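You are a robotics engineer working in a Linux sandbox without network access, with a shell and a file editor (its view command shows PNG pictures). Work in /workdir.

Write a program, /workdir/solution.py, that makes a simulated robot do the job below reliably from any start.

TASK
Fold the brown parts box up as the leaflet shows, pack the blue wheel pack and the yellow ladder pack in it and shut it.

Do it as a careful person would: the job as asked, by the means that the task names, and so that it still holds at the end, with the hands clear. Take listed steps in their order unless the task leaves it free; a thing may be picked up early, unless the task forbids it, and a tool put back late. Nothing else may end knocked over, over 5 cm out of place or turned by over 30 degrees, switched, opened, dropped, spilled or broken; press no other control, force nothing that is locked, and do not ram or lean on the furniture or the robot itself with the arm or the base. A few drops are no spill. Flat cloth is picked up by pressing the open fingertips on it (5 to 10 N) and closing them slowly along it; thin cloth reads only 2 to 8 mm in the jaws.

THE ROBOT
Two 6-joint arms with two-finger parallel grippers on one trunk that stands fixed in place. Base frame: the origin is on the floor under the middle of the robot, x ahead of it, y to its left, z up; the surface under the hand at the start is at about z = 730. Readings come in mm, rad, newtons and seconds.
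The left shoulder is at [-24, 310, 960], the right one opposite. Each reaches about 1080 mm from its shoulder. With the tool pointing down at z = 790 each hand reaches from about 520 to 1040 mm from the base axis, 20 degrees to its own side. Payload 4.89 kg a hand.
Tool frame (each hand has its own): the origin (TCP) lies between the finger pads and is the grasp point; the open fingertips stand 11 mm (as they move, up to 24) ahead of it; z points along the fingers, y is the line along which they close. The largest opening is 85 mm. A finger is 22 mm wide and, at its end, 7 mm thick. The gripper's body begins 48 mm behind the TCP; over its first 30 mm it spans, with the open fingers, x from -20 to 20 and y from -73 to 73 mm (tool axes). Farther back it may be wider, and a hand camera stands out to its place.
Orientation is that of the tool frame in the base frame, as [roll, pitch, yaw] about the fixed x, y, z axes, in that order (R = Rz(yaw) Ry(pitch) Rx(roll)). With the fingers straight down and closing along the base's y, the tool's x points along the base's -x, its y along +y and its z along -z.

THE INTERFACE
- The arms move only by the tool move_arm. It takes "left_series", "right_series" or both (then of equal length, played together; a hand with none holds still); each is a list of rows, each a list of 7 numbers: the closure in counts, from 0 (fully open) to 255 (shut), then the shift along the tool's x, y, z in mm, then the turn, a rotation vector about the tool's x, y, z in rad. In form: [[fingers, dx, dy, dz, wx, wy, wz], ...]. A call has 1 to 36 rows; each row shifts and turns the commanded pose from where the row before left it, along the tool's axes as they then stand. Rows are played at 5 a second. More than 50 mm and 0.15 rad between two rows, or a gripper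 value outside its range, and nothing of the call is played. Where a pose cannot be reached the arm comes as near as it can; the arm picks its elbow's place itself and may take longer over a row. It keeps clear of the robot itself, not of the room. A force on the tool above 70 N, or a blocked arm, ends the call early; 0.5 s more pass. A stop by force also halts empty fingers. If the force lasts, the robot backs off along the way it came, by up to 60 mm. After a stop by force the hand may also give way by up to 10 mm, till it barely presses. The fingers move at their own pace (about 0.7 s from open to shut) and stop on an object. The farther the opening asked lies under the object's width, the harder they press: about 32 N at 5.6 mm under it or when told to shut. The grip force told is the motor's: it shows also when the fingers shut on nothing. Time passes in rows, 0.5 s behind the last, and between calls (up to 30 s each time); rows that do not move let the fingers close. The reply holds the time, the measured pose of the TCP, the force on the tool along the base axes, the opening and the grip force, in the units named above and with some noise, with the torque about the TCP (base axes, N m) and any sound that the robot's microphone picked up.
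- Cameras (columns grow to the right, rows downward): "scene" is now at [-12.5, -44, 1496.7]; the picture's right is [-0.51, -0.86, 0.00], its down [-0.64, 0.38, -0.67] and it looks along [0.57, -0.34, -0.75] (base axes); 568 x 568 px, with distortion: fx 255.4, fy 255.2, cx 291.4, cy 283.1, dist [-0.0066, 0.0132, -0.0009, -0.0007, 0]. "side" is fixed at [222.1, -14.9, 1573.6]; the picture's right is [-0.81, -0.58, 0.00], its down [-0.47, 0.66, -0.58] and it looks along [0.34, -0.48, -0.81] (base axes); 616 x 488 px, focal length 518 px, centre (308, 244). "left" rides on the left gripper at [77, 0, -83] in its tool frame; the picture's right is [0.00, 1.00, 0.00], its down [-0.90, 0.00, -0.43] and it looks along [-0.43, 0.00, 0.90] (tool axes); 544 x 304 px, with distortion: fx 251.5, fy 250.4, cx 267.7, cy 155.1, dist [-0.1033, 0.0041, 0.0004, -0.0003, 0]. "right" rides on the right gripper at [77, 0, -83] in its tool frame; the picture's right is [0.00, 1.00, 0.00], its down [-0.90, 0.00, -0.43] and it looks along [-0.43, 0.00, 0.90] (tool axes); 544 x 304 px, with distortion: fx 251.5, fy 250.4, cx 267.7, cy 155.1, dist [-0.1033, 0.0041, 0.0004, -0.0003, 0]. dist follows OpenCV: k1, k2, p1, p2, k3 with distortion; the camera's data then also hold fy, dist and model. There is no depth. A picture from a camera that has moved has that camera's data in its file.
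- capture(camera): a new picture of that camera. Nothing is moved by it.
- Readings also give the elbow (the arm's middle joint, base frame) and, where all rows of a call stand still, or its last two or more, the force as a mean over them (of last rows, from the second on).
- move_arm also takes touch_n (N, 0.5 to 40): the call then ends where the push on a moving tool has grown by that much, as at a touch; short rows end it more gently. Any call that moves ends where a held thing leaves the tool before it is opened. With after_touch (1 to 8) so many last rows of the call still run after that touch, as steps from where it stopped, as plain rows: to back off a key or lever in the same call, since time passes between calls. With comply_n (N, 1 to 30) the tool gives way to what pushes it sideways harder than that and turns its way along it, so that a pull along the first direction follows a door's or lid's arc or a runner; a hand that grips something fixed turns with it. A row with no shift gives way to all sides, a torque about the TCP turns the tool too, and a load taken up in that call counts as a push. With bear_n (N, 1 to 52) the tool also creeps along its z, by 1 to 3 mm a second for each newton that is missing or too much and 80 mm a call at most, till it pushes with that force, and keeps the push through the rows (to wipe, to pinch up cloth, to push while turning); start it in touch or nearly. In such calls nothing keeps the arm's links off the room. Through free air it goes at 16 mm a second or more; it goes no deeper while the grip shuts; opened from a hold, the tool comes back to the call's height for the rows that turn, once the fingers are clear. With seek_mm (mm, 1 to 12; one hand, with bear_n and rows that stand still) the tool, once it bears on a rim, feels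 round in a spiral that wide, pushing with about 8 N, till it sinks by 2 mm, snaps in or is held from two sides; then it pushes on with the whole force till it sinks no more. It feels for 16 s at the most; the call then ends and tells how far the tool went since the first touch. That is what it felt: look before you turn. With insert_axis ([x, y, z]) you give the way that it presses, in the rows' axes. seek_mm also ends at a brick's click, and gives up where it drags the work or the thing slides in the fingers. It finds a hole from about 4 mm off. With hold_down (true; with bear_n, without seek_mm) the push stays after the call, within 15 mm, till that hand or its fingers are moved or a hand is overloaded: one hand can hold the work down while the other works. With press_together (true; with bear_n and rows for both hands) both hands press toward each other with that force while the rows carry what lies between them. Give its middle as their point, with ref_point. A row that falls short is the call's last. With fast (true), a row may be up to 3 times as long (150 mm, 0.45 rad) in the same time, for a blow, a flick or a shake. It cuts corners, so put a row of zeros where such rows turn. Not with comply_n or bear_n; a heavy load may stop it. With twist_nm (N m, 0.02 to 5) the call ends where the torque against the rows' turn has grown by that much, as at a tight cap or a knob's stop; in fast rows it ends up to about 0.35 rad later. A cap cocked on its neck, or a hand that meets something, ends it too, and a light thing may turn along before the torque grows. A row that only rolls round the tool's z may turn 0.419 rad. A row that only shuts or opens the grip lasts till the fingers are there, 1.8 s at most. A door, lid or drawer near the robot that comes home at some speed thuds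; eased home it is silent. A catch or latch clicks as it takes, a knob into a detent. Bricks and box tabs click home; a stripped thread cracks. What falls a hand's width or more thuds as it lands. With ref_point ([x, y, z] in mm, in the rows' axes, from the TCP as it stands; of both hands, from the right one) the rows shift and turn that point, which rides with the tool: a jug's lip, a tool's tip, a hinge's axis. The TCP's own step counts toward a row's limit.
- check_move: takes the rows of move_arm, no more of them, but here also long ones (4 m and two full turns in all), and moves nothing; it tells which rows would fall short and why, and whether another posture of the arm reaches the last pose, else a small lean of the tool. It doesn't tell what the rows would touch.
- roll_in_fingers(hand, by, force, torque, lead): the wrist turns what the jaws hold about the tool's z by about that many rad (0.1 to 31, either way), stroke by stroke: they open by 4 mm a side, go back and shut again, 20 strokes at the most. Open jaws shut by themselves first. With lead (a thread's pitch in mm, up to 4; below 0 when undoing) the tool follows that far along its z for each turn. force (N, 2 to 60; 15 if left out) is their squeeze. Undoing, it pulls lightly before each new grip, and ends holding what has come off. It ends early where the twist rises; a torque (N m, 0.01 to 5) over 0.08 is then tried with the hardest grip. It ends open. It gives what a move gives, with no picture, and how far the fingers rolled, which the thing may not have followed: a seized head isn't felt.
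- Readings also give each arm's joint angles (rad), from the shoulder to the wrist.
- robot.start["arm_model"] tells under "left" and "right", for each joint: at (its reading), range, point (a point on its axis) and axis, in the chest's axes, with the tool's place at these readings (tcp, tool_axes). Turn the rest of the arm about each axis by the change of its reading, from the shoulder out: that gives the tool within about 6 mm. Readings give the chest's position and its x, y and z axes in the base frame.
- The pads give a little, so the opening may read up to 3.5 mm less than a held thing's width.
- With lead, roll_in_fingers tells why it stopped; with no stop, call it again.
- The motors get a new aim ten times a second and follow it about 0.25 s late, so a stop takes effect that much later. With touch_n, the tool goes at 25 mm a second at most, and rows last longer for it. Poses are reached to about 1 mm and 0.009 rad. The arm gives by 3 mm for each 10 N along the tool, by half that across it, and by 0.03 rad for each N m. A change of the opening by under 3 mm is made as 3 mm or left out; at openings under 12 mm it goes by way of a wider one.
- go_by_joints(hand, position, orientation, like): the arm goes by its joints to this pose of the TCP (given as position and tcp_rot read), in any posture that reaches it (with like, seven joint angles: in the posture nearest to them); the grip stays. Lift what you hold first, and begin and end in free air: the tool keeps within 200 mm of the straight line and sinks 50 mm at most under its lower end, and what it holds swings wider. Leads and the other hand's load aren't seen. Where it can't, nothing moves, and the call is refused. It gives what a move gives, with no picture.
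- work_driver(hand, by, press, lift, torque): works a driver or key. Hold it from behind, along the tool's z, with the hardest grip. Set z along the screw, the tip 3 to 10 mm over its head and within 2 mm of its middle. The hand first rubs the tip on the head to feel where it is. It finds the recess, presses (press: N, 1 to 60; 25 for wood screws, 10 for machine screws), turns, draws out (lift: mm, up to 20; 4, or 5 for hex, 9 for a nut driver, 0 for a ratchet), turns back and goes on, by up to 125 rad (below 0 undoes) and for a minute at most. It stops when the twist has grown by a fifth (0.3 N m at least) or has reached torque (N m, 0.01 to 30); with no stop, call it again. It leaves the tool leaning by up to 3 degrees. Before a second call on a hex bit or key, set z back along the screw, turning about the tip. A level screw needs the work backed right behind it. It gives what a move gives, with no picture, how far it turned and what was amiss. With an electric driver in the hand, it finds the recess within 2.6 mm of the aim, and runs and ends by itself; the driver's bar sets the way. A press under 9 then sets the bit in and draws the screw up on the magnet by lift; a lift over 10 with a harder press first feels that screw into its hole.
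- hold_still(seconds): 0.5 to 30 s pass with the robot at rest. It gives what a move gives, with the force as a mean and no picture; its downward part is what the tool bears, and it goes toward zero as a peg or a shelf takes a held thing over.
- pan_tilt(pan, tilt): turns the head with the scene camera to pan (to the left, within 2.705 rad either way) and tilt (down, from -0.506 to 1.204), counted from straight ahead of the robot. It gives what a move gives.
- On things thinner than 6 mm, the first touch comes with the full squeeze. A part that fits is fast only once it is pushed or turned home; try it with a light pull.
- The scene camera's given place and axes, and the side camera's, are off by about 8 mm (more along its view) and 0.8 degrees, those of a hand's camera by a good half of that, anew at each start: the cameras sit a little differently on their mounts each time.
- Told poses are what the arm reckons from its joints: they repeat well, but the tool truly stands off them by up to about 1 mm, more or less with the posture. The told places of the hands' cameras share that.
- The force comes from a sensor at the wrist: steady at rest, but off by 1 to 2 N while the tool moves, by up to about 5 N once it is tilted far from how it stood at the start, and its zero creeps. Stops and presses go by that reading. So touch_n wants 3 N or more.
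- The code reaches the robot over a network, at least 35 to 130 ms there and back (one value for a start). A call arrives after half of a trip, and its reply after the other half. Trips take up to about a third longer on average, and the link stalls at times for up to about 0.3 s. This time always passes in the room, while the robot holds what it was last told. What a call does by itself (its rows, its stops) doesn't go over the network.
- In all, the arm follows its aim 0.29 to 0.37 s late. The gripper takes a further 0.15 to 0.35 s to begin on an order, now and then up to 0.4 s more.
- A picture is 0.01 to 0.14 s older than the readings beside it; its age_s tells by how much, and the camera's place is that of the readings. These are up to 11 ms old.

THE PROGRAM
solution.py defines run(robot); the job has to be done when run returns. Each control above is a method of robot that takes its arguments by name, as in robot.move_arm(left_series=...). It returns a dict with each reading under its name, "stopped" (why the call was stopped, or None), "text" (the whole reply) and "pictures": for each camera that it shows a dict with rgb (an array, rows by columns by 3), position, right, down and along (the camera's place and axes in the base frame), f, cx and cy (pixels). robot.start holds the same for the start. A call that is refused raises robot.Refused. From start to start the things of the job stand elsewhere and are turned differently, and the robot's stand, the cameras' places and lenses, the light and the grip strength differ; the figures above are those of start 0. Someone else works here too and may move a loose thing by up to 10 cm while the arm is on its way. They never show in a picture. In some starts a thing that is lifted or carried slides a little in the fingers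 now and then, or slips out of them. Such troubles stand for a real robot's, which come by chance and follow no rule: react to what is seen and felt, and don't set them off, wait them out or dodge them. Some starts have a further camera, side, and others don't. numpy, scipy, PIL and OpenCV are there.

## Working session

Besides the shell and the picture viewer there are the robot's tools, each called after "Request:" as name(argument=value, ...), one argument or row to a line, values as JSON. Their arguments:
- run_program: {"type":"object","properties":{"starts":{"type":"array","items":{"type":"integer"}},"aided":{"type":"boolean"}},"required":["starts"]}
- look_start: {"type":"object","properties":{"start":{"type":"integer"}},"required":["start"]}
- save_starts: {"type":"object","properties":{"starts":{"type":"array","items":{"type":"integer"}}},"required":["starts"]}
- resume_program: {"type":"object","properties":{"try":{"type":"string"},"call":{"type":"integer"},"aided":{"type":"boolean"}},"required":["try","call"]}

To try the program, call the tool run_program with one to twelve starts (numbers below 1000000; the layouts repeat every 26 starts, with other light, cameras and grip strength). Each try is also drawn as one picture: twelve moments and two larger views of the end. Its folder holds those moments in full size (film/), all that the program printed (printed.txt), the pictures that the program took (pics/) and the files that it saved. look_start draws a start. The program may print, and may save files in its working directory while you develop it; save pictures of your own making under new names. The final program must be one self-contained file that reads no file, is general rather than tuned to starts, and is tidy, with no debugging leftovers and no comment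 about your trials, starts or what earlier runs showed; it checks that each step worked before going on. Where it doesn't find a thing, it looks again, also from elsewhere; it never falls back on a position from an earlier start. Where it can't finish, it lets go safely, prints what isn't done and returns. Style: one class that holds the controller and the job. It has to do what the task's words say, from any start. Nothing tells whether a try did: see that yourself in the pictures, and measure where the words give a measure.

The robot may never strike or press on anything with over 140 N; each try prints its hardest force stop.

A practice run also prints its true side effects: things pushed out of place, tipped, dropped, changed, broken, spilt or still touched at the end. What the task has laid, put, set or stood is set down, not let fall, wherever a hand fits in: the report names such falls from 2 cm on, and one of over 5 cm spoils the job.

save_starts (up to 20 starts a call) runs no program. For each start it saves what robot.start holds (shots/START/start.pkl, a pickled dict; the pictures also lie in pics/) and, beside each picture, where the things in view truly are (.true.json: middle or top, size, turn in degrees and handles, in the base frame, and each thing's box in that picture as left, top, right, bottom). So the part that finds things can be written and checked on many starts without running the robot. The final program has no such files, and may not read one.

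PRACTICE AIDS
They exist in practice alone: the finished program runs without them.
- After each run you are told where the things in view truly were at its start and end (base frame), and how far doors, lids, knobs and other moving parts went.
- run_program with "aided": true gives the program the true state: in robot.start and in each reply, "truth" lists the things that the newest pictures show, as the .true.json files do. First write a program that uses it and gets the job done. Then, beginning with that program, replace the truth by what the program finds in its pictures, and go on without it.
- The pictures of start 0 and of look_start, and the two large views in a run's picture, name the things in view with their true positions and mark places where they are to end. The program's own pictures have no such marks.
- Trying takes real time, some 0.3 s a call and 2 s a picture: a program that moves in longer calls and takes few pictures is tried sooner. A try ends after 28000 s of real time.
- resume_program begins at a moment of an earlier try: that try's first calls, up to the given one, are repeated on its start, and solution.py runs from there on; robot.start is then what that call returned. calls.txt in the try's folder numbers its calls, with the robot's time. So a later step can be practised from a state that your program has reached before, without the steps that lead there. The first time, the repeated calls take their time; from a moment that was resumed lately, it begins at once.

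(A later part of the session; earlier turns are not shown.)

Request:
run_program(
  starts=[74,75,95,53,54,55],
  aided=true,
)

```text
start 74: the program ran to its end; ended at 928 s after 403 calls; force stops 0; side effects: none; picture: runs/067_start74/film.png
truly, at the start (base frame, mm): brown parts box middle [778.0, 45.0, 731.0], turned 7.0 degrees; blue wheel pack middle [1011.0, -258.0, 747.0], turned -156.0 degrees; brown parts box inside top [778.0, 46.0, 733.0], turned 7.0 degrees; yellow ladder pack middle [974.0, -176.0, 747.0], turned -156.0 degrees; brown parts box left back ear middle [667.0, 115.0, 731.0], turned to 0.0 degrees (shut 90.0, open 0.0); brown parts box left lid wing middle [667.0, 197.0, 731.0], turned to 0.0 degrees (shut 90.0, open 0.0); brown parts box left side middle [676.0, 33.0, 731.0], turned to 0.0 degrees (shut 90.0, open 0.0); brown parts box lid middle [760.0, 205.0, 731.0], turned to -0.0 degrees (shut 90.0, open 0.0); brown parts box back wall middle [769.0, 127.0, 731.0], turned to -0.0 degrees (shut 90.0, open 0.0); brown parts box left front ear middle [686.0, -52.0, 731.0], turned to -0.0 degrees (shut 90.0, open 0.0); brown parts box lid flap middle [751.0, 278.0, 731.0], turned to 0.0 degrees (shut 90.0, open 0.0); brown parts box front wall middle [788.0, -38.0, 731.0], turned to -0.0 degrees (shut 90.0, open 0.0); brown parts box right lid wing middle [851.0, 218.0, 731.0], turned to 0.0 degrees (shut 90.0, open 0.0); brown parts box wall top middle [791.0, -63.0, 731.0], turned to -0.0 degrees (shut 90.0, open 0.0); brown parts box right back ear middle [871.0, 139.0, 731.0], turned to 0.0 degrees (shut 90.0, open 0.0); brown parts box inner wall middle [794.0, -87.0, 731.0], turned to 0.0 degrees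 (shut 90.0, open 0.0)
truly, at the end (base frame, mm): brown parts box middle [600.0, 119.0, 731.0], turned -86.0 degrees; blue wheel pack middle [619.0, 112.0, 741.0], turned -91.0 degrees; brown parts box inside top [602.0, 119.0, 733.0], turned -86.0 degrees; yellow ladder pack middle [574.0, 117.0, 741.0], turned -87.0 degrees; brown parts box right lid wing middle [610.0, 42.0, 757.0], turned to 89.4 degrees (shut 90.0, open 0.0); brown parts box left lid wing middle [600.0, 196.0, 757.0], turned to 90.0 degrees (shut 90.0, open 0.0); brown parts box right side middle [606.0, 38.0, 753.0], turned to 91.7 degrees (shut 90.0, open 0.0); brown parts box left side middle [595.0, 200.0, 753.0], turned to 89.9 degrees (shut 90.0, open 0.0); brown parts box left back ear middle [655.0, 179.0, 753.0], turned to 89.3 degrees (shut 90.0, open 0.0); brown parts box right back ear middle [662.0, 66.0, 752.0], turned to 89.4 degrees (shut 90.0, open 0.0); brown parts box lid middle [607.0, 119.0, 773.0], turned to 94.4 degrees (shut 90.0, open 0.0); brown parts box left front ear middle [538.0, 169.0, 753.0], turned to 89.5 degrees (shut 90.0, open 0.0); brown parts box right front ear middle [546.0, 61.0, 752.0], turned to 89.6 degrees (shut 90.0, open 0.0); brown parts box wall top middle [542.0, 115.0, 775.0], turned to 81.3 degrees (shut 90.0, open 0.0); brown parts box back wall middle [663.0, 123.0, 753.0], turned to 87.1 degrees (shut 90.0, open 0.0); brown parts box lid flap middle [550.0, 115.0, 754.0], turned to 85.2 degrees (shut 90.0, open 0.0)
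truly, parts that move: brown parts box left back ear turns from 90 (shut) to 0 (open) degrees: 0 at the start, -77.9 to 159.9 on the way, 89.3 at the end; brown parts box left lid wing turns from 90 (shut) to 0 (open) degrees: 0 at the start, 0 to 172 on the way, 90 at the end; brown parts box left side turns from 90 (shut) to 0 (open) degrees: 0 at the start, 0 to 160.7 on the way, 89.9 at the end; brown parts box lid turns from 90 (shut) to 0 (open) degrees: -0 at the start, -0.4 to 94.4 on the way, 94.4 at the end; brown parts box back wall turns from 90 (shut) to 0 (open) degrees: -0 at the start, -0.9 to 91.1 on the way, 87.1 at the end; brown parts box left front ear turns from 90 (shut) to 0 (open) degrees: -0 at the start, -78 to 140.1 on the way, 89.5 at the end; brown parts box lid flap turns from 90 (shut) to 0 (open) degrees: 0 at the start, 0 to 102.6 on the way, 85.2 at the end; brown parts box front wall turns from 90 (shut) to 0 (open) degrees: -0 at the start, -0 to 90.6 on the way, 89.4 at the end

start 75: the program ran to its end; ended at 873 s after 375 calls; force stops 0; side effects: none; picture: runs/067_start75/film.png
truly, at the start (base frame, mm): brown parts box middle [710.0, 114.0, 731.0], turned -5.0 degrees; blue wheel pack middle [973.0, 59.0, 747.0], turned -6.0 degrees; brown parts box inside top [710.0, 116.0, 733.0], turned -5.0 degrees; yellow ladder pack middle [964.0, -31.0, 747.0], turned -6.0 degrees; brown parts box left lid wing middle [632.0, 286.0, 731.0], turned to 0.0 degrees (shut 90.0, open 0.0); brown parts box lid flap middle [731.0, 348.0, 731.0], turned to 0.0 degrees (shut 90.0, open 0.0); brown parts box left front ear middle [600.0, 38.0, 731.0], turned to -0.0 degrees (shut 90.0, open 0.0); brown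 parts box left back ear middle [615.0, 206.0, 731.0], turned to 0.0 degrees (shut 90.0, open 0.0); brown parts box inner wall middle [698.0, -18.0, 731.0], turned to 0.0 degrees (shut 90.0, open 0.0); brown parts box lid middle [724.0, 275.0, 731.0], turned to -0.0 degrees (shut 90.0, open 0.0); brown parts box wall top middle [701.0, 7.0, 731.0], turned to -0.0 degrees (shut 90.0, open 0.0); brown parts box front wall middle [703.0, 31.0, 731.0], turned to -0.0 degrees (shut 90.0, open 0.0); brown parts box back wall middle [717.0, 197.0, 731.0], turned to -0.0 degrees (shut 90.0, open 0.0); brown parts box left side middle [607.0, 124.0, 731.0], turned to 0.0 degrees (shut 90.0, open 0.0); brown parts box right lid wing middle [817.0, 269.0, 731.0], turned to 0.0 degrees (shut 90.0, open 0.0); brown parts box right front ear middle [805.0, 20.0, 731.0], turned to -0.0 degrees (shut 90.0, open 0.0)
truly, at the end (base frame, mm): brown parts box middle [563.0, 167.0, 731.0], turned -81.0 degrees; blue wheel pack middle [581.0, 168.0, 741.0], turned 98.0 degrees; brown parts box inside top [565.0, 168.0, 733.0], turned -81.0 degrees; yellow ladder pack middle [535.0, 161.0, 741.0], turned 98.0 degrees; brown parts box right lid wing middle [580.0, 92.0, 755.0], turned to 89.9 degrees (shut 90.0, open 0.0); brown parts box left lid wing middle [557.0, 244.0, 755.0], turned to 90.5 degrees (shut 90.0, open 0.0); brown parts box right side middle [576.0, 87.0, 753.0], turned to 90.0 degrees (shut 90.0, open 0.0); brown parts box left side middle [551.0, 248.0, 753.0], turned to 90.0 degrees (shut 90.0, open 0.0); brown parts box left back ear middle [613.0, 233.0, 753.0], turned to 89.4 degrees (shut 90.0, open 0.0); brown parts box right back ear middle [630.0, 120.0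, 753.0], turned to 89.4 degrees (shut 90.0, open 0.0); brown parts box lid middle [570.0, 168.0, 771.0], turned to 95.9 degrees (shut 90.0, open 0.0); brown parts box left front ear middle [497.0, 212.0, 753.0], turned to 89.5 degrees (shut 90.0, open 0.0); brown parts box right front ear middle [514.0, 105.0, 753.0], turned to 89.5 degrees (shut 90.0, open 0.0); brown parts box wall top middle [505.0, 159.0, 775.0], turned to 81.4 degrees (shut 90.0, open 0.0); brown parts box back wall middle [625.0, 177.0, 753.0], turned to 87.3 degrees (shut 90.0, open 0.0); brown parts box inner wall middle [509.0, 159.0, 754.0], turned to 97.6 degrees (shut 90.0, open 0.0)
truly, parts that move: brown parts box left lid wing turns from 90 (shut) to 0 (open) degrees: 0 at the start, 0 to 172 on the way, 90.5 at the end; brown parts box lid flap turns from 90 (shut) to 0 (open) degrees: 0 at the start, 0 to 110.2 on the way, 83.7 at the end; brown parts box left front ear turns from 90 (shut) to 0 (open) degrees: -0 at the start, -78.7 to 145.1 on the way, 89.5 at the end; brown parts box left back ear turns from 90 (shut) to 0 (open) degrees: 0 at the start, -78.7 to 157.1 on the way, 89.4 at the end; brown parts box inner wall turns from 90 (shut) to 0 (open) degrees: 0 at the start, 0 to 108.1 on the way, 97.6 at the end; brown parts box lid turns from 90 (shut) to 0 (open) degrees: -0 at the start, -0.2 to 95.9 on the way, 95.9 at the end; brown parts box wall top turns from 90 (shut) to 0 (open) degrees: -0 at the start, -0 to 97.2 on the way, 81.4 at the end; brown parts box front wall turns from 90 (shut) to 0 (open) degrees: -0 at the start, -0 to 91.3 on the way, 89.4 at the end

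start 95: the program ran to its end; ended at 869 s after 375 calls; force stops 0; side effects: none; picture: runs/067_start95/film.png
truly, at the start (base frame, mm): brown parts box middle [726.0, 82.0, 731.0], turned -28.0 degrees; blue wheel pack middle [1030.0, -55.0, 747.0], turned -11.0 degrees; brown parts box inside top [727.0, 84.0, 733.0], turned -28.0 degrees; yellow ladder pack middle [1013.0, -144.0, 747.0], turned -11.0 degrees; brown parts box left side middle [635.0, 131.0, 731.0], turned to 0.0 degrees (shut 90.0, open 0.0); brown parts box left back ear middle [674.0, 204.0, 731.0], turned to 0.0 degrees (shut 90.0, open 0.0); brown parts box left front ear middle [595.0, 55.0, 731.0], turned to -0.0 degrees (shut 90.0, open 0.0); brown parts box left lid wing middle [721.0, 271.0, 731.0], turned to 0.0 degrees (shut 90.0, open 0.0); brown parts box back wall middle [765.0, 156.0, 731.0], turned to -0.0 degrees (shut 90.0, open 0.0); brown parts box inner wall middle [664.0, -35.0, 731.0], turned to 0.0 degrees (shut 90.0, open 0.0); brown parts box front wall middle [687.0, 9.0, 731.0], turned to -0.0 degrees (shut 90.0, open 0.0); brown parts box wall top middle [676.0, -13.0, 731.0], turned to -0.0 degrees (shut 90.0, open 0.0); brown parts box lid middle [802.0, 225.0, 731.0], turned to -0.0 degrees (shut 90.0, open 0.0); brown parts box right front ear middle [778.0, -41.0, 731.0], turned to -0.0 degrees (shut 90.0, open 0.0); brown parts box right side middle [818.0, 34.0, 731.0], turned to 0.0 degrees (shut 90.0, open 0.0); brown parts box lid flap middle [836.0, 290.0, 731.0], turned to 0.0 degrees (shut 90.0, open 0.0)
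truly, at the end (base frame, mm): brown parts box middle [626.0, 135.0, 731.0], turned -86.0 degrees; blue wheel pack middle [645.0, 134.0, 741.0], turned 94.0 degrees; brown parts box inside top [628.0, 135.0, 733.0], turned -86.0 degrees; yellow ladder pack middle [604.0, 132.0, 741.0], turned 94.0 degrees; brown parts box left lid wing middle [626.0, 212.0, 756.0], turned to 90.0 degrees (shut 90.0, open 0.0); brown parts box right lid wing middle [637.0, 58.0, 756.0], turned to 89.4 degrees (shut 90.0, open 0.0); brown parts box left side middle [620.0, 216.0, 753.0], turned to 89.6 degrees (shut 90.0, open 0.0); brown parts box right side middle [633.0, 53.0, 753.0], turned to 89.9 degrees (shut 90.0, open 0.0); brown parts box right back ear middle [689.0, 82.0, 753.0], turned to 89.3 degrees (shut 90.0, open 0.0); brown parts box left back ear middle [680.0, 196.0, 753.0], turned to 89.3 degrees (shut 90.0, open 0.0); brown parts box lid middle [633.0, 135.0, 772.0], turned to 95.3 degrees (shut 90.0, open 0.0); brown parts box left front ear middle [564.0, 185.0, 753.0], turned to 89.5 degrees (shut 90.0, open 0.0); brown parts box right front ear middle [572.0, 76.0, 753.0], turned to 89.5 degrees (shut 90.0, open 0.0); brown parts box wall top middle [568.0, 130.0, 775.0], turned to 81.0 degrees (shut 90.0, open 0.0); brown parts box back wall middle [689.0, 139.0, 753.0], turned to 87.2 degrees (shut 90.0, open 0.0); brown parts box inner wall middle [572.0, 131.0, 754.0], turned to 97.9 degrees (shut 90.0, open 0.0)
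truly, parts that move: brown parts box left side turns from 90 (shut) to 0 (open) degrees: 0 at the start, 0 to 160.7 on the way, 89.6 at the end; brown parts box left back ear turns from 90 (shut) to 0 (open) degrees: 0 at the start, -78 to 159.4 on the way, 89.3 at the end; brown parts box left front ear turns from 90 (shut) to 0 (open) degrees: -0 at the start, -78 to 142.4 on the way, 89.5 at the end; brown parts box left lid wing turns from 90 (shut) to 0 (open) degrees: 0 at the start, 0 to 172 on the way, 90 at the end; brown parts box back wall turns from 90 (shut) to 0 (open) degrees: -0 at the start, -0.9 to 91 on the way, 87.2 at the end; brown parts box inner wall turns from 90 (shut) to 0 (open) degrees: 0 at the start, 0 to 109.7 on the way, 97.9 at the end; brown parts box front wall turns from 90 (shut) to 0 (open) degrees: -0 at the start, -0 to 90.7 on the way, 89.4 at the end; brown parts box wall top turns from 90 (shut) to 0 (open) degrees: -0 at the start, -0 to 97.3 on the way, 81 at the end

start 53: the program ran to its end; ended at 837 s after 357 calls; force stops 0; side effects: none; picture: runs/067_start53/film.png
truly, at the start (base frame, mm): brown parts box middle [692.0, 115.0, 731.0], turned -75.0 degrees; blue wheel pack middle [982.0, -67.0, 747.0], turned -65.0 degrees; brown parts box inside top [694.0, 115.0, 733.0], turned -75.0 degrees; yellow ladder pack middle [900.0, -105.0, 747.0], turned -65.0 degrees; brown parts box left front ear middle [584.0, 193.0, 731.0], turned to -0.0 degrees (shut 90.0, open 0.0); brown parts box left side middle [666.0, 215.0, 731.0], turned to 0.0 degrees (shut 90.0, open 0.0); brown parts box front wall middle [612.0, 94.0, 731.0], turned to -0.0 degrees (shut 90.0, open 0.0); brown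 parts box wall top middle [588.0, 87.0, 731.0], turned to -0.0 degrees (shut 90.0, open 0.0); brown parts box inner wall middle [564.0, 81.0, 731.0], turned to 0.0 degrees (shut 90.0, open 0.0); brown parts box left back ear middle [746.0, 235.0, 731.0], turned to 0.0 degrees (shut 90.0, open 0.0); brown parts box right front ear middle [636.0, -7.0, 731.0], turned to -0.0 degrees (shut 90.0, open 0.0); brown parts box back wall middle [773.0, 136.0, 731.0], turned to -0.0 degrees (shut 90.0, open 0.0); brown parts box right side middle [719.0, 15.0, 731.0], turned to 0.0 degrees (shut 90.0, open 0.0); brown parts box left lid wing middle [828.0, 246.0, 731.0], turned to 0.0 degrees (shut 90.0, open 0.0); brown parts box lid middle [848.0, 156.0, 731.0], turned to -0.0 degrees (shut 90.0, open 0.0); brown parts box right back ear middle [798.0, 36.0, 731.0], turned to 0.0 degrees (shut 90.0, open 0.0)
truly, at the end (base frame, mm): brown parts box middle [576.0, 127.0, 731.0], turned -81.0 degrees; blue wheel pack middle [594.0, 128.0, 741.0], turned 99.0 degrees; brown parts box inside top [578.0, 127.0, 733.0], turned -81.0 degrees; yellow ladder pack middle [550.0, 123.0, 741.0], turned 95.0 degrees; brown parts box left lid wing middle [569.0, 204.0, 756.0], turned to 89.9 degrees (shut 90.0, open 0.0); brown parts box right lid wing middle [593.0, 51.0, 756.0], turned to 89.7 degrees (shut 90.0, open 0.0); brown parts box left side middle [563.0, 207.0, 753.0], turned to 89.9 degrees (shut 90.0, open 0.0); brown parts box right side middle [589.0, 46.0, 753.0], turned to 90.0 degrees (shut 90.0, open 0.0); brown parts box left back ear middle [625.0, 192.0, 753.0], turned to 89.3 degrees (shut 90.0, open 0.0); brown parts box right back ear middle [643.0, 79.0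, 753.0], turned to 89.3 degrees (shut 90.0, open 0.0); brown parts box lid middle [583.0, 128.0, 772.0], turned to 95.2 degrees (shut 90.0, open 0.0); brown parts box left front ear middle [510.0, 171.0, 753.0], turned to 89.5 degrees (shut 90.0, open 0.0); brown parts box right front ear middle [527.0, 64.0, 753.0], turned to 89.5 degrees (shut 90.0, open 0.0); brown parts box wall top middle [518.0, 118.0, 775.0], turned to 81.3 degrees (shut 90.0, open 0.0); brown parts box back wall middle [638.0, 136.0, 753.0], turned to 87.2 degrees (shut 90.0, open 0.0); brown parts box lid flap middle [527.0, 119.0, 753.0], turned to 84.4 degrees (shut 90.0, open 0.0)
truly, parts that move: brown parts box left front ear turns from 90 (shut) to 0 (open) degrees: -0 at the start, -78.9 to 143.3 on the way, 89.5 at the end; brown parts box left side turns from 90 (shut) to 0 (open) degrees: 0 at the start, 0 to 161.1 on the way, 89.9 at the end; brown parts box front wall turns from 90 (shut) to 0 (open) degrees: -0 at the start, -0 to 91 on the way, 89.4 at the end; brown parts box wall top turns from 90 (shut) to 0 (open) degrees: -0 at the start, -0 to 97.1 on the way, 81.3 at the end; brown parts box inner wall turns from 90 (shut) to 0 (open) degrees: 0 at the start, 0 to 107.2 on the way, 97.7 at the end; brown parts box left back ear turns from 90 (shut) to 0 (open) degrees: 0 at the start, -78.9 to 158.3 on the way, 89.3 at the end; brown parts box right front ear turns from 90 (shut) to 0 (open) degrees: -0 at the start, -77.1 to 145.8 on the way, 89.5 at the end; brown parts box back wall turns from 90 (shut) to 0 (open) degrees: -0 at the start, -0.9 to 90.8 on the way, 87.2 at the end

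start 54: the program ran to its end; ended at 937 s after 395 calls; force stops 0; side effects: none; picture: runs/067_start54/film.png
truly, at the start (base frame, mm): brown parts box middle [623.0, 39.0, 731.0], turned -123.0 degrees; blue wheel pack middle [1068.0, -160.0, 747.0], turned -98.0 degrees; brown parts box inside top [624.0, 39.0, 733.0], turned -123.0 degrees; yellow ladder pack middle [979.0, -146.0, 747.0], turned -98.0 degrees; brown parts box left front ear middle [608.0, 172.0, 731.0], turned to -0.0 degrees (shut 90.0, open 0.0); brown parts box left side middle [679.0, 126.0, 731.0], turned to 0.0 degrees (shut 90.0, open 0.0); brown parts box right back ear middle [636.0, -92.0, 731.0], turned to 0.0 degrees (shut 90.0, open 0.0); brown parts box right lid wing middle [709.0, -128.0, 731.0], turned to 0.0 degrees (shut 90.0, open 0.0); brown parts box front wall middle [553.0, 85.0, 731.0], turned to -0.0 degrees (shut 90.0, open 0.0); brown parts box wall top middle [532.0, 99.0, 731.0], turned to -0.0 degrees (shut 90.0, open 0.0); brown parts box right side middle [566.0, -47.0, 731.0], turned to 0.0 degrees (shut 90.0, open 0.0); brown parts box inner wall middle [512.0, 112.0, 731.0], turned to 0.0 degrees (shut 90.0, open 0.0); brown parts box left back ear middle [748.0, 80.0, 731.0], turned to 0.0 degrees (shut 90.0, open 0.0); brown parts box right front ear middle [495.0, 0.0, 731.0], turned to -0.0 degrees (shut 90.0, open 0.0); brown parts box back wall middle [693.0, -6.0, 731.0], turned to -0.0 degrees (shut 90.0, open 0.0); brown parts box left lid wing middle [811.0, 27.0, 731.0], turned to 0.0 degrees (shut 90.0, open 0.0)
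truly, at the end (base frame, mm): brown parts box middle [588.0, 126.0, 731.0], turned -83.0 degrees; blue wheel pack middle [609.0, 127.0, 741.0], turned -83.0 degrees; brown parts box inside top [590.0, 126.0, 733.0], turned -83.0 degrees; yellow ladder pack middle [561.0, 125.0, 741.0], turned -87.0 degrees; brown parts box right lid wing middle [602.0, 50.0, 756.0], turned to 89.9 degrees (shut 90.0, open 0.0); brown parts box left lid wing middle [583.0, 203.0, 756.0], turned to 90.3 degrees (shut 90.0, open 0.0); brown parts box right side middle [598.0, 45.0, 753.0], turned to 90.1 degrees (shut 90.0, open 0.0); brown parts box left side middle [578.0, 207.0, 753.0], turned to 89.6 degrees (shut 90.0, open 0.0); brown parts box right back ear middle [653.0, 77.0, 753.0], turned to 89.4 degrees (shut 90.0, open 0.0); brown parts box left back ear middle [639.0, 190.0, 753.0], turned to 89.3 degrees (shut 90.0, open 0.0); brown parts box lid middle [595.0, 127.0, 772.0], turned to 95.3 degrees (shut 90.0, open 0.0); brown parts box right front ear middle [537.0, 65.0, 753.0], turned to 89.5 degrees (shut 90.0, open 0.0); brown parts box left front ear middle [523.0, 173.0, 753.0], turned to 89.5 degrees (shut 90.0, open 0.0); brown parts box wall top middle [530.0, 119.0, 775.0], turned to 81.3 degrees (shut 90.0, open 0.0); brown parts box back wall middle [650.0, 134.0, 753.0], turned to 87.2 degrees (shut 90.0, open 0.0); brown parts box inner wall middle [534.0, 119.0, 754.0], turned to 97.6 degrees (shut 90.0, open 0.0)
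truly, parts that move: brown parts box left front ear turns from 90 (shut) to 0 (open) degrees: -0 at the start, -78 to 147.3 on the way, 89.5 at the end; brown parts box left side turns from 90 (shut) to 0 (open) degrees: 0 at the start, 0 to 160.7 on the way, 89.6 at the end; brown parts box right back ear turns from 90 (shut) to 0 (open) degrees: 0 at the start, -77.9 to 158.2 on the way, 89.4 at the end; brown parts box right lid wing turns from 90 (shut) to 0 (open) degrees: 0 at the start, 0 to 171 on the way, 89.9 at the end; brown parts box front wall turns from 90 (shut) to 0 (open) degrees: -0 at the start, -0 to 91.9 on the way, 89.4 at the end; brown parts box wall top turns from 90 (shut) to 0 (open) degrees: -0 at the start, -0 to 96.9 on the way, 81.3 at the end; brown parts box right side turns from 90 (shut) to 0 (open) degrees: 0 at the start, 0 to 160.7 on the way, 90.1 at the end; brown parts box inner wall turns from 90 (shut) to 0 (open) degrees: 0 at the start, 0 to 107.3 on the way, 97.6 at the end

start 55: the program ran to its end; ended at 876 s after 364 calls; force stops 0; side effects: none; picture: runs/067_start55/film.png
truly, at the start (base frame, mm): brown parts box middle [693.0, 149.0, 731.0], turned 61.0 degrees; blue wheel pack middle [836.0, -240.0, 747.0], turned 98.0 degrees; brown parts box inside top [691.0, 150.0, 733.0], turned 61.0 degrees; yellow ladder pack middle [926.0, -227.0, 747.0], turned 98.0 degrees; brown parts box lid middle [552.0, 228.0, 731.0], turned to -0.0 degrees (shut 90.0, open 0.0); brown parts box right lid wing middle [595.0, 310.0, 731.0], turned to 0.0 degrees (shut 90.0, open 0.0); brown parts box back wall middle [620.0, 189.0, 731.0], turned to -0.0 degrees (shut 90.0, open 0.0); brown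 parts box right back ear middle [671.0, 279.0, 731.0], turned to 0.0 degrees (shut 90.0, open 0.0); brown parts box lid flap middle [488.0, 264.0, 731.0], turned to 0.0 degrees (shut 90.0, open 0.0); brown parts box left lid wing middle [504.0, 148.0, 731.0], turned to 0.0 degrees (shut 90.0, open 0.0); brown parts box left back ear middle [570.0, 99.0, 731.0], turned to 0.0 degrees (shut 90.0, open 0.0); brown parts box right side middle [743.0, 239.0, 731.0], turned to 0.0 degrees (shut 90.0, open 0.0); brown parts box left side middle [642.0, 59.0, 731.0], turned to 0.0 degrees (shut 90.0, open 0.0); brown parts box front wall middle [765.0, 108.0, 731.0], turned to -0.0 degrees (shut 90.0, open 0.0); brown parts box right front ear middle [817.0, 197.0, 731.0], turned to -0.0 degrees (shut 90.0, open 0.0); brown parts box wall top middle [787.0, 96.0, 731.0], turned to -0.0 degrees (shut 90.0, open 0.0)
truly, at the end (base frame, mm): brown parts box middle [583.0, 107.0, 731.0], turned -81.0 degrees; blue wheel pack middle [567.0, 102.0, 741.0], turned 99.0 degrees; brown parts box inside top [584.0, 107.0, 733.0], turned -81.0 degrees; yellow ladder pack middle [607.0, 111.0, 741.0], turned 99.0 degrees; brown parts box left lid wing middle [576.0, 184.0, 756.0], turned to 90.0 degrees (shut 90.0, open 0.0); brown parts box right lid wing middle [599.0, 31.0, 756.0], turned to 89.0 degrees (shut 90.0, open 0.0); brown parts box left side middle [571.0, 188.0, 753.0], turned to 89.6 degrees (shut 90.0, open 0.0); brown parts box right side middle [595.0, 26.0, 753.0], turned to 90.0 degrees (shut 90.0, open 0.0); brown parts box left back ear middle [632.0, 172.0, 753.0], turned to 89.3 degrees (shut 90.0, open 0.0); brown parts box right back ear middle [649.0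, 59.0, 753.0], turned to 89.4 degrees (shut 90.0, open 0.0); brown parts box lid middle [590.0, 108.0, 772.0], turned to 95.3 degrees (shut 90.0, open 0.0); brown parts box left front ear middle [517.0, 152.0, 753.0], turned to 89.5 degrees (shut 90.0, open 0.0); brown parts box right front ear middle [533.0, 45.0, 753.0], turned to 89.5 degrees (shut 90.0, open 0.0); brown parts box wall top middle [525.0, 98.0, 775.0], turned to 81.3 degrees (shut 90.0, open 0.0); brown parts box back wall middle [645.0, 116.0, 753.0], turned to 87.2 degrees (shut 90.0, open 0.0); brown parts box inner wall middle [529.0, 99.0, 754.0], turned to 97.6 degrees (shut 90.0, open 0.0)
truly, parts that move: brown parts box lid turns from 90 (shut) to 0 (open) degrees: -0 at the start, -0.2 to 95.3 on the way, 95.3 at the end; brown parts box right lid wing turns from 90 (shut) to 0 (open) degrees: 0 at the start, 0 to 170.8 on the way, 89 at the end; brown parts box back wall turns from 90 (shut) to 0 (open) degrees: -0 at the start, -0.9 to 90.6 on the way, 87.2 at the end; brown parts box right back ear turns from 90 (shut) to 0 (open) degrees: 0 at the start, -76.7 to 163 on the way, 89.4 at the end; brown parts box lid flap turns from 90 (shut) to 0 (open) degrees: 0 at the start, 0 to 110 on the way, 84.2 at the end; brown parts box left lid wing turns from 90 (shut) to 0 (open) degrees: 0 at the start, 0 to 172 on the way, 90 at the end; brown parts box left back ear turns from 90 (shut) to 0 (open) degrees: 0 at the start, -78.5 to 159.1 on the way, 89.3 at the end; brown parts box right side turns from 90 (shut) to 0 (open) degrees: 0 at the start, 0 to 160.4 on the way, 90 at the end
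```

```bash
cd /workdir && cp job.py job_v5.py && python summ.py 067 | cut -c1-330
```

```text
## 067_start53
  blanks 3 worst [2.2, 2.2, 0.5] 560 120 -82 0:6 cal(1.1,-2.2,0.5,-0.2) 2:39 3:57 4:75 5:89 6:103 FW=27/26 7:114 FW=90/90 8:143 click 9:147 10:162 11:176 12:189 13:224 BW=35/36 LID=1/-0 14:236 y y y y y(5,8) b b b b b b 15:333 BW=86/87 LID=93/95 16:357 END FW=89 BW=87 LID=95 FL=84
## 067_start54
  blanks 5 worst [2.8, 1.2, 0.6] 580 120 -82 0:6 cal(-1.1,-0.6,0.5,0.5) 2:56 3:74 4:92 5:106 6:120 FW=28/27 7:131 FW=90/90 8:160 click 9:164 10:179 11:193 12:206 13:241 BW=34/36 LID=2/-0 14:253 y y y y y y b b b b b b b 15:371 BW=86/87 LID=94/95 16:395 END FW=89 BW=87 LID=95 FL=84
## 067_start55
  blanks 5 worst [2.5, 1.6, 1.1] 580 110 -83 0:6 cal(1.2,-1.6,0.6,0.2) 2:57 3:75 4:93 5:107 6:121 FW=24/23 7:132 FW=90/90 8:161 click 9:165 10:180 11:194 12:207 13:242 BW=34/35 LID=1/-0 14:254 b b b b b y y y y y 15:340 BW=86/87 LID=94/95 16:364 END LID=95 BW=87 FL=84 FW=89
## 067_start74
   338 t780 measure True err(5.3,-0.0,0.5,0.2) seen 373 clash 0.000
  blanks 5 worst [5.3, 2.3, 0.9] 600 130 -86 0:6 cal(0.7,-2.0,0.5,0.1) 2:58 3:76 4:94 5:108 6:122 FW=26/25 7:133 FW=90/90 8:162 click 9:166 10:181 11:195 12:208 13:243 BW=31/36 LID=6/-0 14:255 y y y y y y y y b b b b b b 15:379 BW=86/87 LID=95/94 16:403 END LID=94 BW=87 FL=85 FW=89
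## 067_start75
  blanks 5 worst [1.6, 2.9, 1.3] 560 170 -78 0:6 cal(0.7,-2.5,0.4,-0.5) 2:57 3:75 4:93 5:107 6:121 FW=28/28 7:132 FW=90/90 8:161 click 9:165 10:180 11:194 12:207 13:242 BW=33/34 LID=1/-0 14:254 y y y y y b b b b b b 15:351 BW=85/87 LID=106/96 16:375 END FL=84 LID=96 FW=89 BW=87
## 067_start95
   312 t727 pack blue ok seen 301 clash 0.03 pitch 3 err[-5.7 -0.7  8.1] 0.6 tilt0 at[257. 384.  17.]
  blanks 5 worst [2.7, 2.2, 0.7] 610 130 -86 0:6 cal(-1.0,-1.9,0.8,0.6) 2:57 3:75 4:93 5:107 6:121 FW=23/23 7:132 FW=90/90 8:161 click 9:165 10:180 11:194 12:207 13:242 BW=34/36 LID=1/-0 14:254 y y y y y(4,8) b b(3,8) b b(8,4) b b 15:351 BW=87/87 LID=94/95 16:375 END BW=87 FW=89 LID=95 FL=84
```

View /workdir/runs/067_start74/film.png

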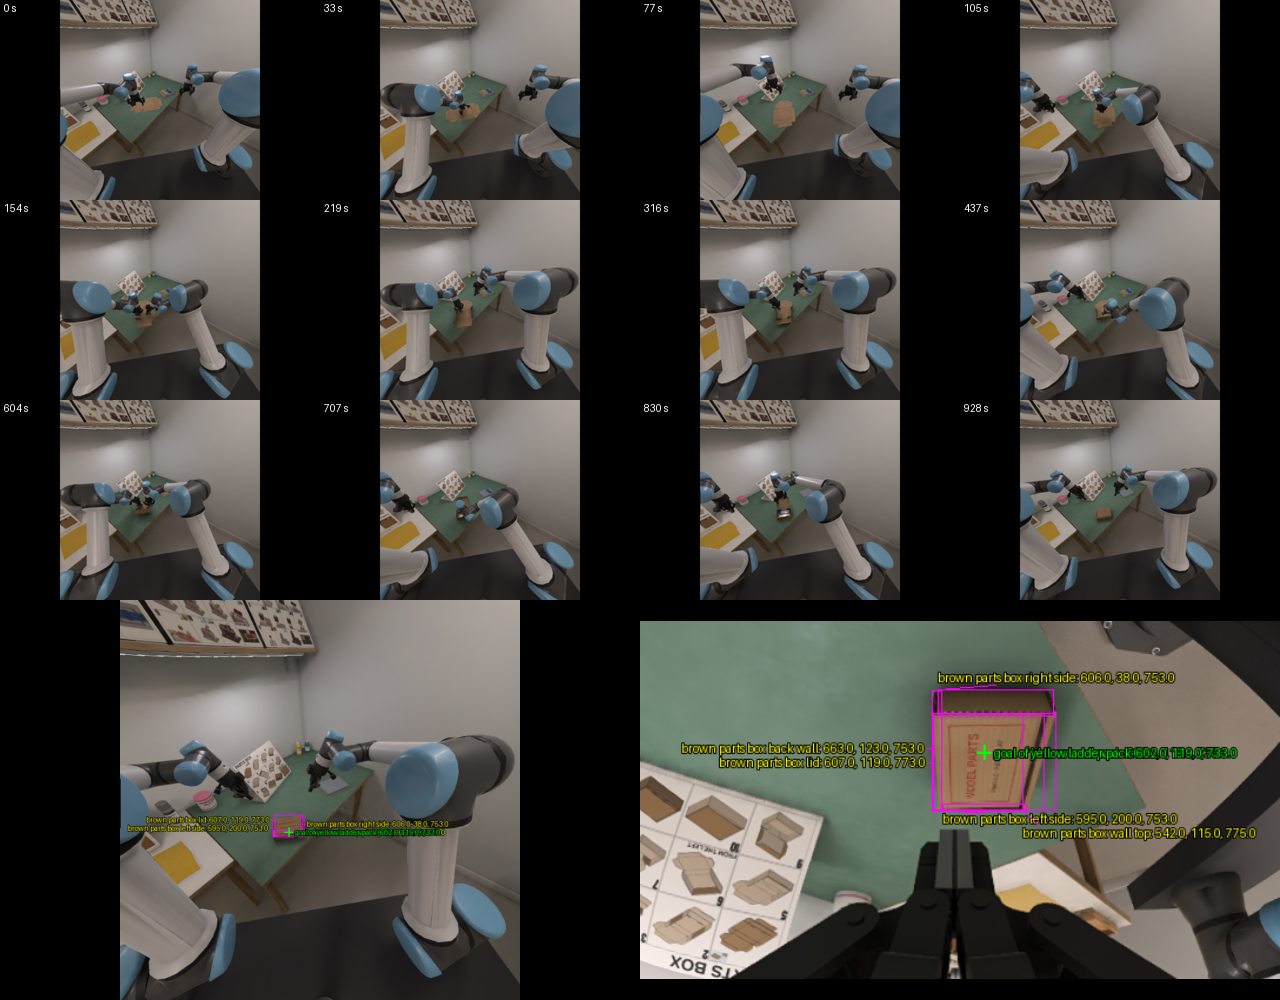

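```bash
cd /workdir && sed -n '/== 13/,$p' runs/067_start74/log.txt | cut -c1-150; echo; sed -n '/== 14/,/== 15/p' runs/067_start54/log.txt | cut -c1-150
```

```text
243 t599 == 13 fold the lid's wings and flap
255 t627 look err(1.0,-1.9,0.5,0.1) seen 1469 clash 0.008 BW=31/36 LID=6/-0
255 t627 == 14 stand the box up
259 t637 pack yellow ok seen 360 clash 0.03 pitch 4 err[-0.2 -0.3  0.7] 0.4 tilt0 at[321. 347.  17.]
263 t642 pack yellow ok seen 467 clash 0.03 pitch 2 err[-0.  -0.3  0.2] 0.6 tilt0 at[321. 347.  17.]
269 t651 pack yellow ok seen 363 clash 0.04 pitch 2 err[ 0.  -0.2 -0.1] 0.1 tilt0 at[348. 363.  17.]
273 t657 pack yellow ok seen 465 clash 0.02 pitch 2 err[ 0.  -0.1 -0.4] 0.4 tilt0 at[348. 363.  17.]
281 t672 pack yellow ok seen 516 clash 0.02 pitch -1 err[-1.2 -0.1 -2. ] 0.1 tilt0 at[-0. -4. 64.]
281 t672 measure True err(-0.2,-0.4,0.5,-0.1) seen 389 clash 0.001
289 t686 look err(0.5,-1.8,0.5,0.0) seen 1434 clash 0.008
293 t695 pack yellow ok seen 461 clash 0.03 pitch 2 err[-1.1 -0.6  4. ] -0.1 tilt0 at[ 0. -2. 11.]
303 t715 look err(0.5,-2.1,0.5,0.5) seen 1434 clash 0.008
307 t724 pack yellow ok seen 473 clash 0.03 pitch 5 err[-1.5 -1.7  7.4] -0.2 tilt0 at[ -2. -17.  11.]
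317 t743 look err(0.3,-2.3,0.5,0.5) seen 1427 clash 0.009
321 t752 pack yellow ok seen 463 clash 0.03 pitch 3 err[-1.5 -1.2  4.5] 0.1 tilt0 at[ -1. -21.  11.]
326 t760 pack blue ok seen 360 clash 0.03 pitch 3 err[-3.3 -0.8  5.3] 0.2 tilt0 at[409. 379.  17.]
330 t766 pack blue ok seen 431 clash 0.02 pitch 2 err[-1.1 -1.   2. ] 0.7 tilt0 at[409. 379.  17.]
338 t780 pack blue ok seen 287 clash 0.01 pitch 5 err[-1.8  1.   0.9] 1.0 tilt0 at[-2. 28. 64.]
338 t780 measure True err(5.3,-0.0,0.5,0.2) seen 373 clash 0.000
346 t795 look err(0.3,-2.0,0.5,0.5) seen 1431 clash 0.008
350 t804 pack blue ok seen 430 clash 0.03 pitch -1 err[-0.8 -1.2  0.9] 0.1 tilt0 at[ 8. 33. 11.]
360 t823 look err(1.0,-1.6,0.5,-0.0) seen 1319 clash 0.009
364 t832 pack blue ok seen 444 clash 0.03 pitch 1 err[-1.  -1.4  3. ] 0.3 tilt0 at[ 8. 29. 11.]
374 t852 look err(0.3,-2.0,0.5,0.7) seen 1290 clash 0.011
378 t860 pack blue ok seen 436 clash 0.03 pitch -2 err[-1.1 -1.1  1.2] 1.5 tilt0 at[ 8. 19. 11.]
379 t862 == 15 pack both packs
403 t928 look err(1.5,-1.7,0.5,0.1) seen 846 clash 0.004 BW=86/87 LID=95/94 FL=86/85
403 t928 == 16 shut the lid
LBE=89 LW=90 LS=90 LID=94 BW=87 LFE=90 FL=85 FW=89 RW=89 WT=81 RBE=89 IW=98 RS=92 RFE=90

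253 t636 == 14 stand the box up
257 t646 pack yellow ok seen 380 clash 0.04 pitch -2 err[ 2.1  0.9 -3.4] 0.5 tilt0 at[320. 355.  17.]
268 t666 pack yellow ok seen 416 clash 0.04 pitch 0 err[ 2.   1.3 -2.5] -0.8 tilt0 at[308. 329.  17.]
272 t673 pack yellow ok seen 369 clash 0.02 pitch 2 err[ 1.3  1.3 -0.2] -0.3 tilt0 at[308. 329.  17.]
280 t688 pack yellow ok seen 386 clash 0.02 pitch 1 err[-0.1  1.8 -0.4] 0.1 tilt0 at[ 2. -4. 65.]
280 t688 measure True err(-2.1,1.1,0.5,0.4) seen 635 clash 0.001
288 t704 look err(-1.3,-0.2,0.5,0.3) seen 1518 clash 0.004
292 t712 pack yellow ok seen 432 clash 0.03 pitch 3 err[0.1 0.  6.5] -0.2 tilt0 at[ 1. -6. 11.]
302 t733 look err(-1.4,-0.3,0.5,0.2) seen 1539 clash 0.005
306 t742 pack yellow ok seen 435 clash 0.02 pitch 5 err[-0.5  0.5  7.7] -0.5 tilt0 at[ -0. -21.  11.]
311 t751 pack blue ok seen 330 clash 0.03 pitch 1 err[-1.5  1.4  1.6] -1.3 tilt0 at[346. 440.  17.]
322 t772 pack blue ok seen 386 clash 0.02 pitch 2 err[-1.6  0.5  3.4] -1.1 tilt0 at[327. 406.  17.]
332 t791 pack blue ok seen 330 clash 0.04 pitch 3 err[-3.9 -0.5  7. ] -1.1 tilt0 at[298. 382.  17.]
336 t797 pack blue ok seen 397 clash 0.02 pitch 2 err[-1.3  0.1  2.5] -0.6 tilt0 at[298. 382.  17.]
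344 t813 pack blue ok seen 332 clash 0.01 pitch 4 err[-0.1  4.5 -0.5] 0.2 tilt0 at[-0. 29. 66.]
344 t813 measure True err(-2.8,1.0,0.5,0.5) seen 619 clash 0.001
352 t828 look err(-1.3,0.3,0.5,0.2) seen 1503 clash 0.004
356 t837 pack blue ok seen 399 clash 0.03 pitch 0 err[0.6 0.6 1. ] -0.0 tilt0 at[ 3. 31. 11.]
366 t858 look err(-1.3,0.5,0.5,0.2) seen 1498 clash 0.005
370 t867 pack blue ok seen 407 clash 0.03 pitch 0 err[0.3 0.5 1.7] 0.2 tilt0 at[ 3. 20. 11.]
371 t868 == 15 pack both packs
```

```bash
cd /workdir && grep -H "MOVED\|Interrupted\|STOPPED" runs/0[4-6]*/log.txt | sed 's#runs/##; s#/log.txt##' | cut -c1-150; echo; grep -h "^  !" runs/06[1-7]*/log.txt | grep -v "click\|drag" | sed 's/^  ! [0-9]* t[0-9]* //' | cut -c1-150 | sort | uniq -c | sort -rn | head; awk 'length>120' job.py | wc -l; awk '{ if (length>m) m=length } END {print m}' job.py; nproc
```

```text
042_start27:Interrupted: the left hand can't reach
042_start27:STOPPED the left hand can't reach
042_start30:Interrupted: the left hand can't reach
042_start30:Interrupted: stopped in row 12 (right hand): the arm was blocked (forearm on the robot's body); the commanded pose is now the measured one
042_start30:  MOVED yellow ladder pack 234 call 339 t833
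042_start30:  MOVED brown parts box 593 call 341 t840
042_start30:  MOVED blue wheel pack 607 call 341 t840
042_start30:  MOVED yellow ladder pack 590 call 341 t840
042_start30:STOPPED the left hand can't reach
042_start33:STOPPED it doesn't stay as it is folded
047_start28:Interrupted: the right hand can't reach
047_start28:Interrupted: the right hand can't reach
047_start28:Interrupted: the right hand can't reach
047_start28:Interrupted: the right hand can't reach
047_start28:Interrupted: the right hand can't reach
047_start28:Interrupted: the right hand can't reach
047_start28:Interrupted: the right hand can't reach
047_start28:Interrupted: the right hand can't reach
047_start28:Interrupted: the right hand can't reach
047_start28:Interrupted: the right hand can't reach
047_start28:STOPPED the blue pack doesn't get into the box
047_start30:Interrupted: stopped in row 22 (left hand): the force on the tool passed its limit at 76 N (the readings are from after the stop); the com
051_start43:STOPPED it doesn't stay as it is folded
051_start44:STOPPED it doesn't stay as it is folded
058_start26:STOPPED the yellow pack doesn't get into the box
058_start44:STOPPED stopped in row 15 (left hand): the force on the tool passed its limit at 70 N (the readings are from after the stop); the commande
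061_start40:STOPPED the yellow pack doesn't get into the box
061_start70:Interrupted: the right hand can't reach
061_start70:Interrupted: the right hand can't reach
061_start70:Interrupted: the right hand can't reach
061_start70:Interrupted: the right hand can't reach
061_start70:Interrupted: the right hand can't reach
061_start70:Interrupted: the right hand can't reach
061_start70:Interrupted: the right hand can't reach
061_start70:Interrupted: the right hand can't reach
061_start70:Interrupted: the right hand can't reach
061_start70:Interrupted: the right hand can't reach
061_start70:STOPPED the yellow pack doesn't get into the box
066_start48:STOPPED it doesn't stay as it is folded
066_start49:STOPPED it doesn't stay as it is folded
066_start69:STOPPED it doesn't stay as it is folded

     10 travel:477 pick_up:1030  ['right hand out of reach, approached as far as the arm can: row 10 (row 10: joint 3 at its end (1 is at the shoulder); sh']
     10 let_go:497 attempt:506  ['right hand out of reach, approached as far as the arm can: row 4 (row 4: joint 3 at its end (1 is at the shoulder); shor']
      1 travel:479 stand_by:536  ['right hand out of reach, approached as far as the arm can: row 4 (row 4: joint 3 at its end (1 is at the shoulder); shor']
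      1 fold:870 until:749  ['right hand out of reach, approached as far as the arm can: row 13 (row 13: joint 3 at its end (1 is at the shoulder); sh']
17
129
2
```

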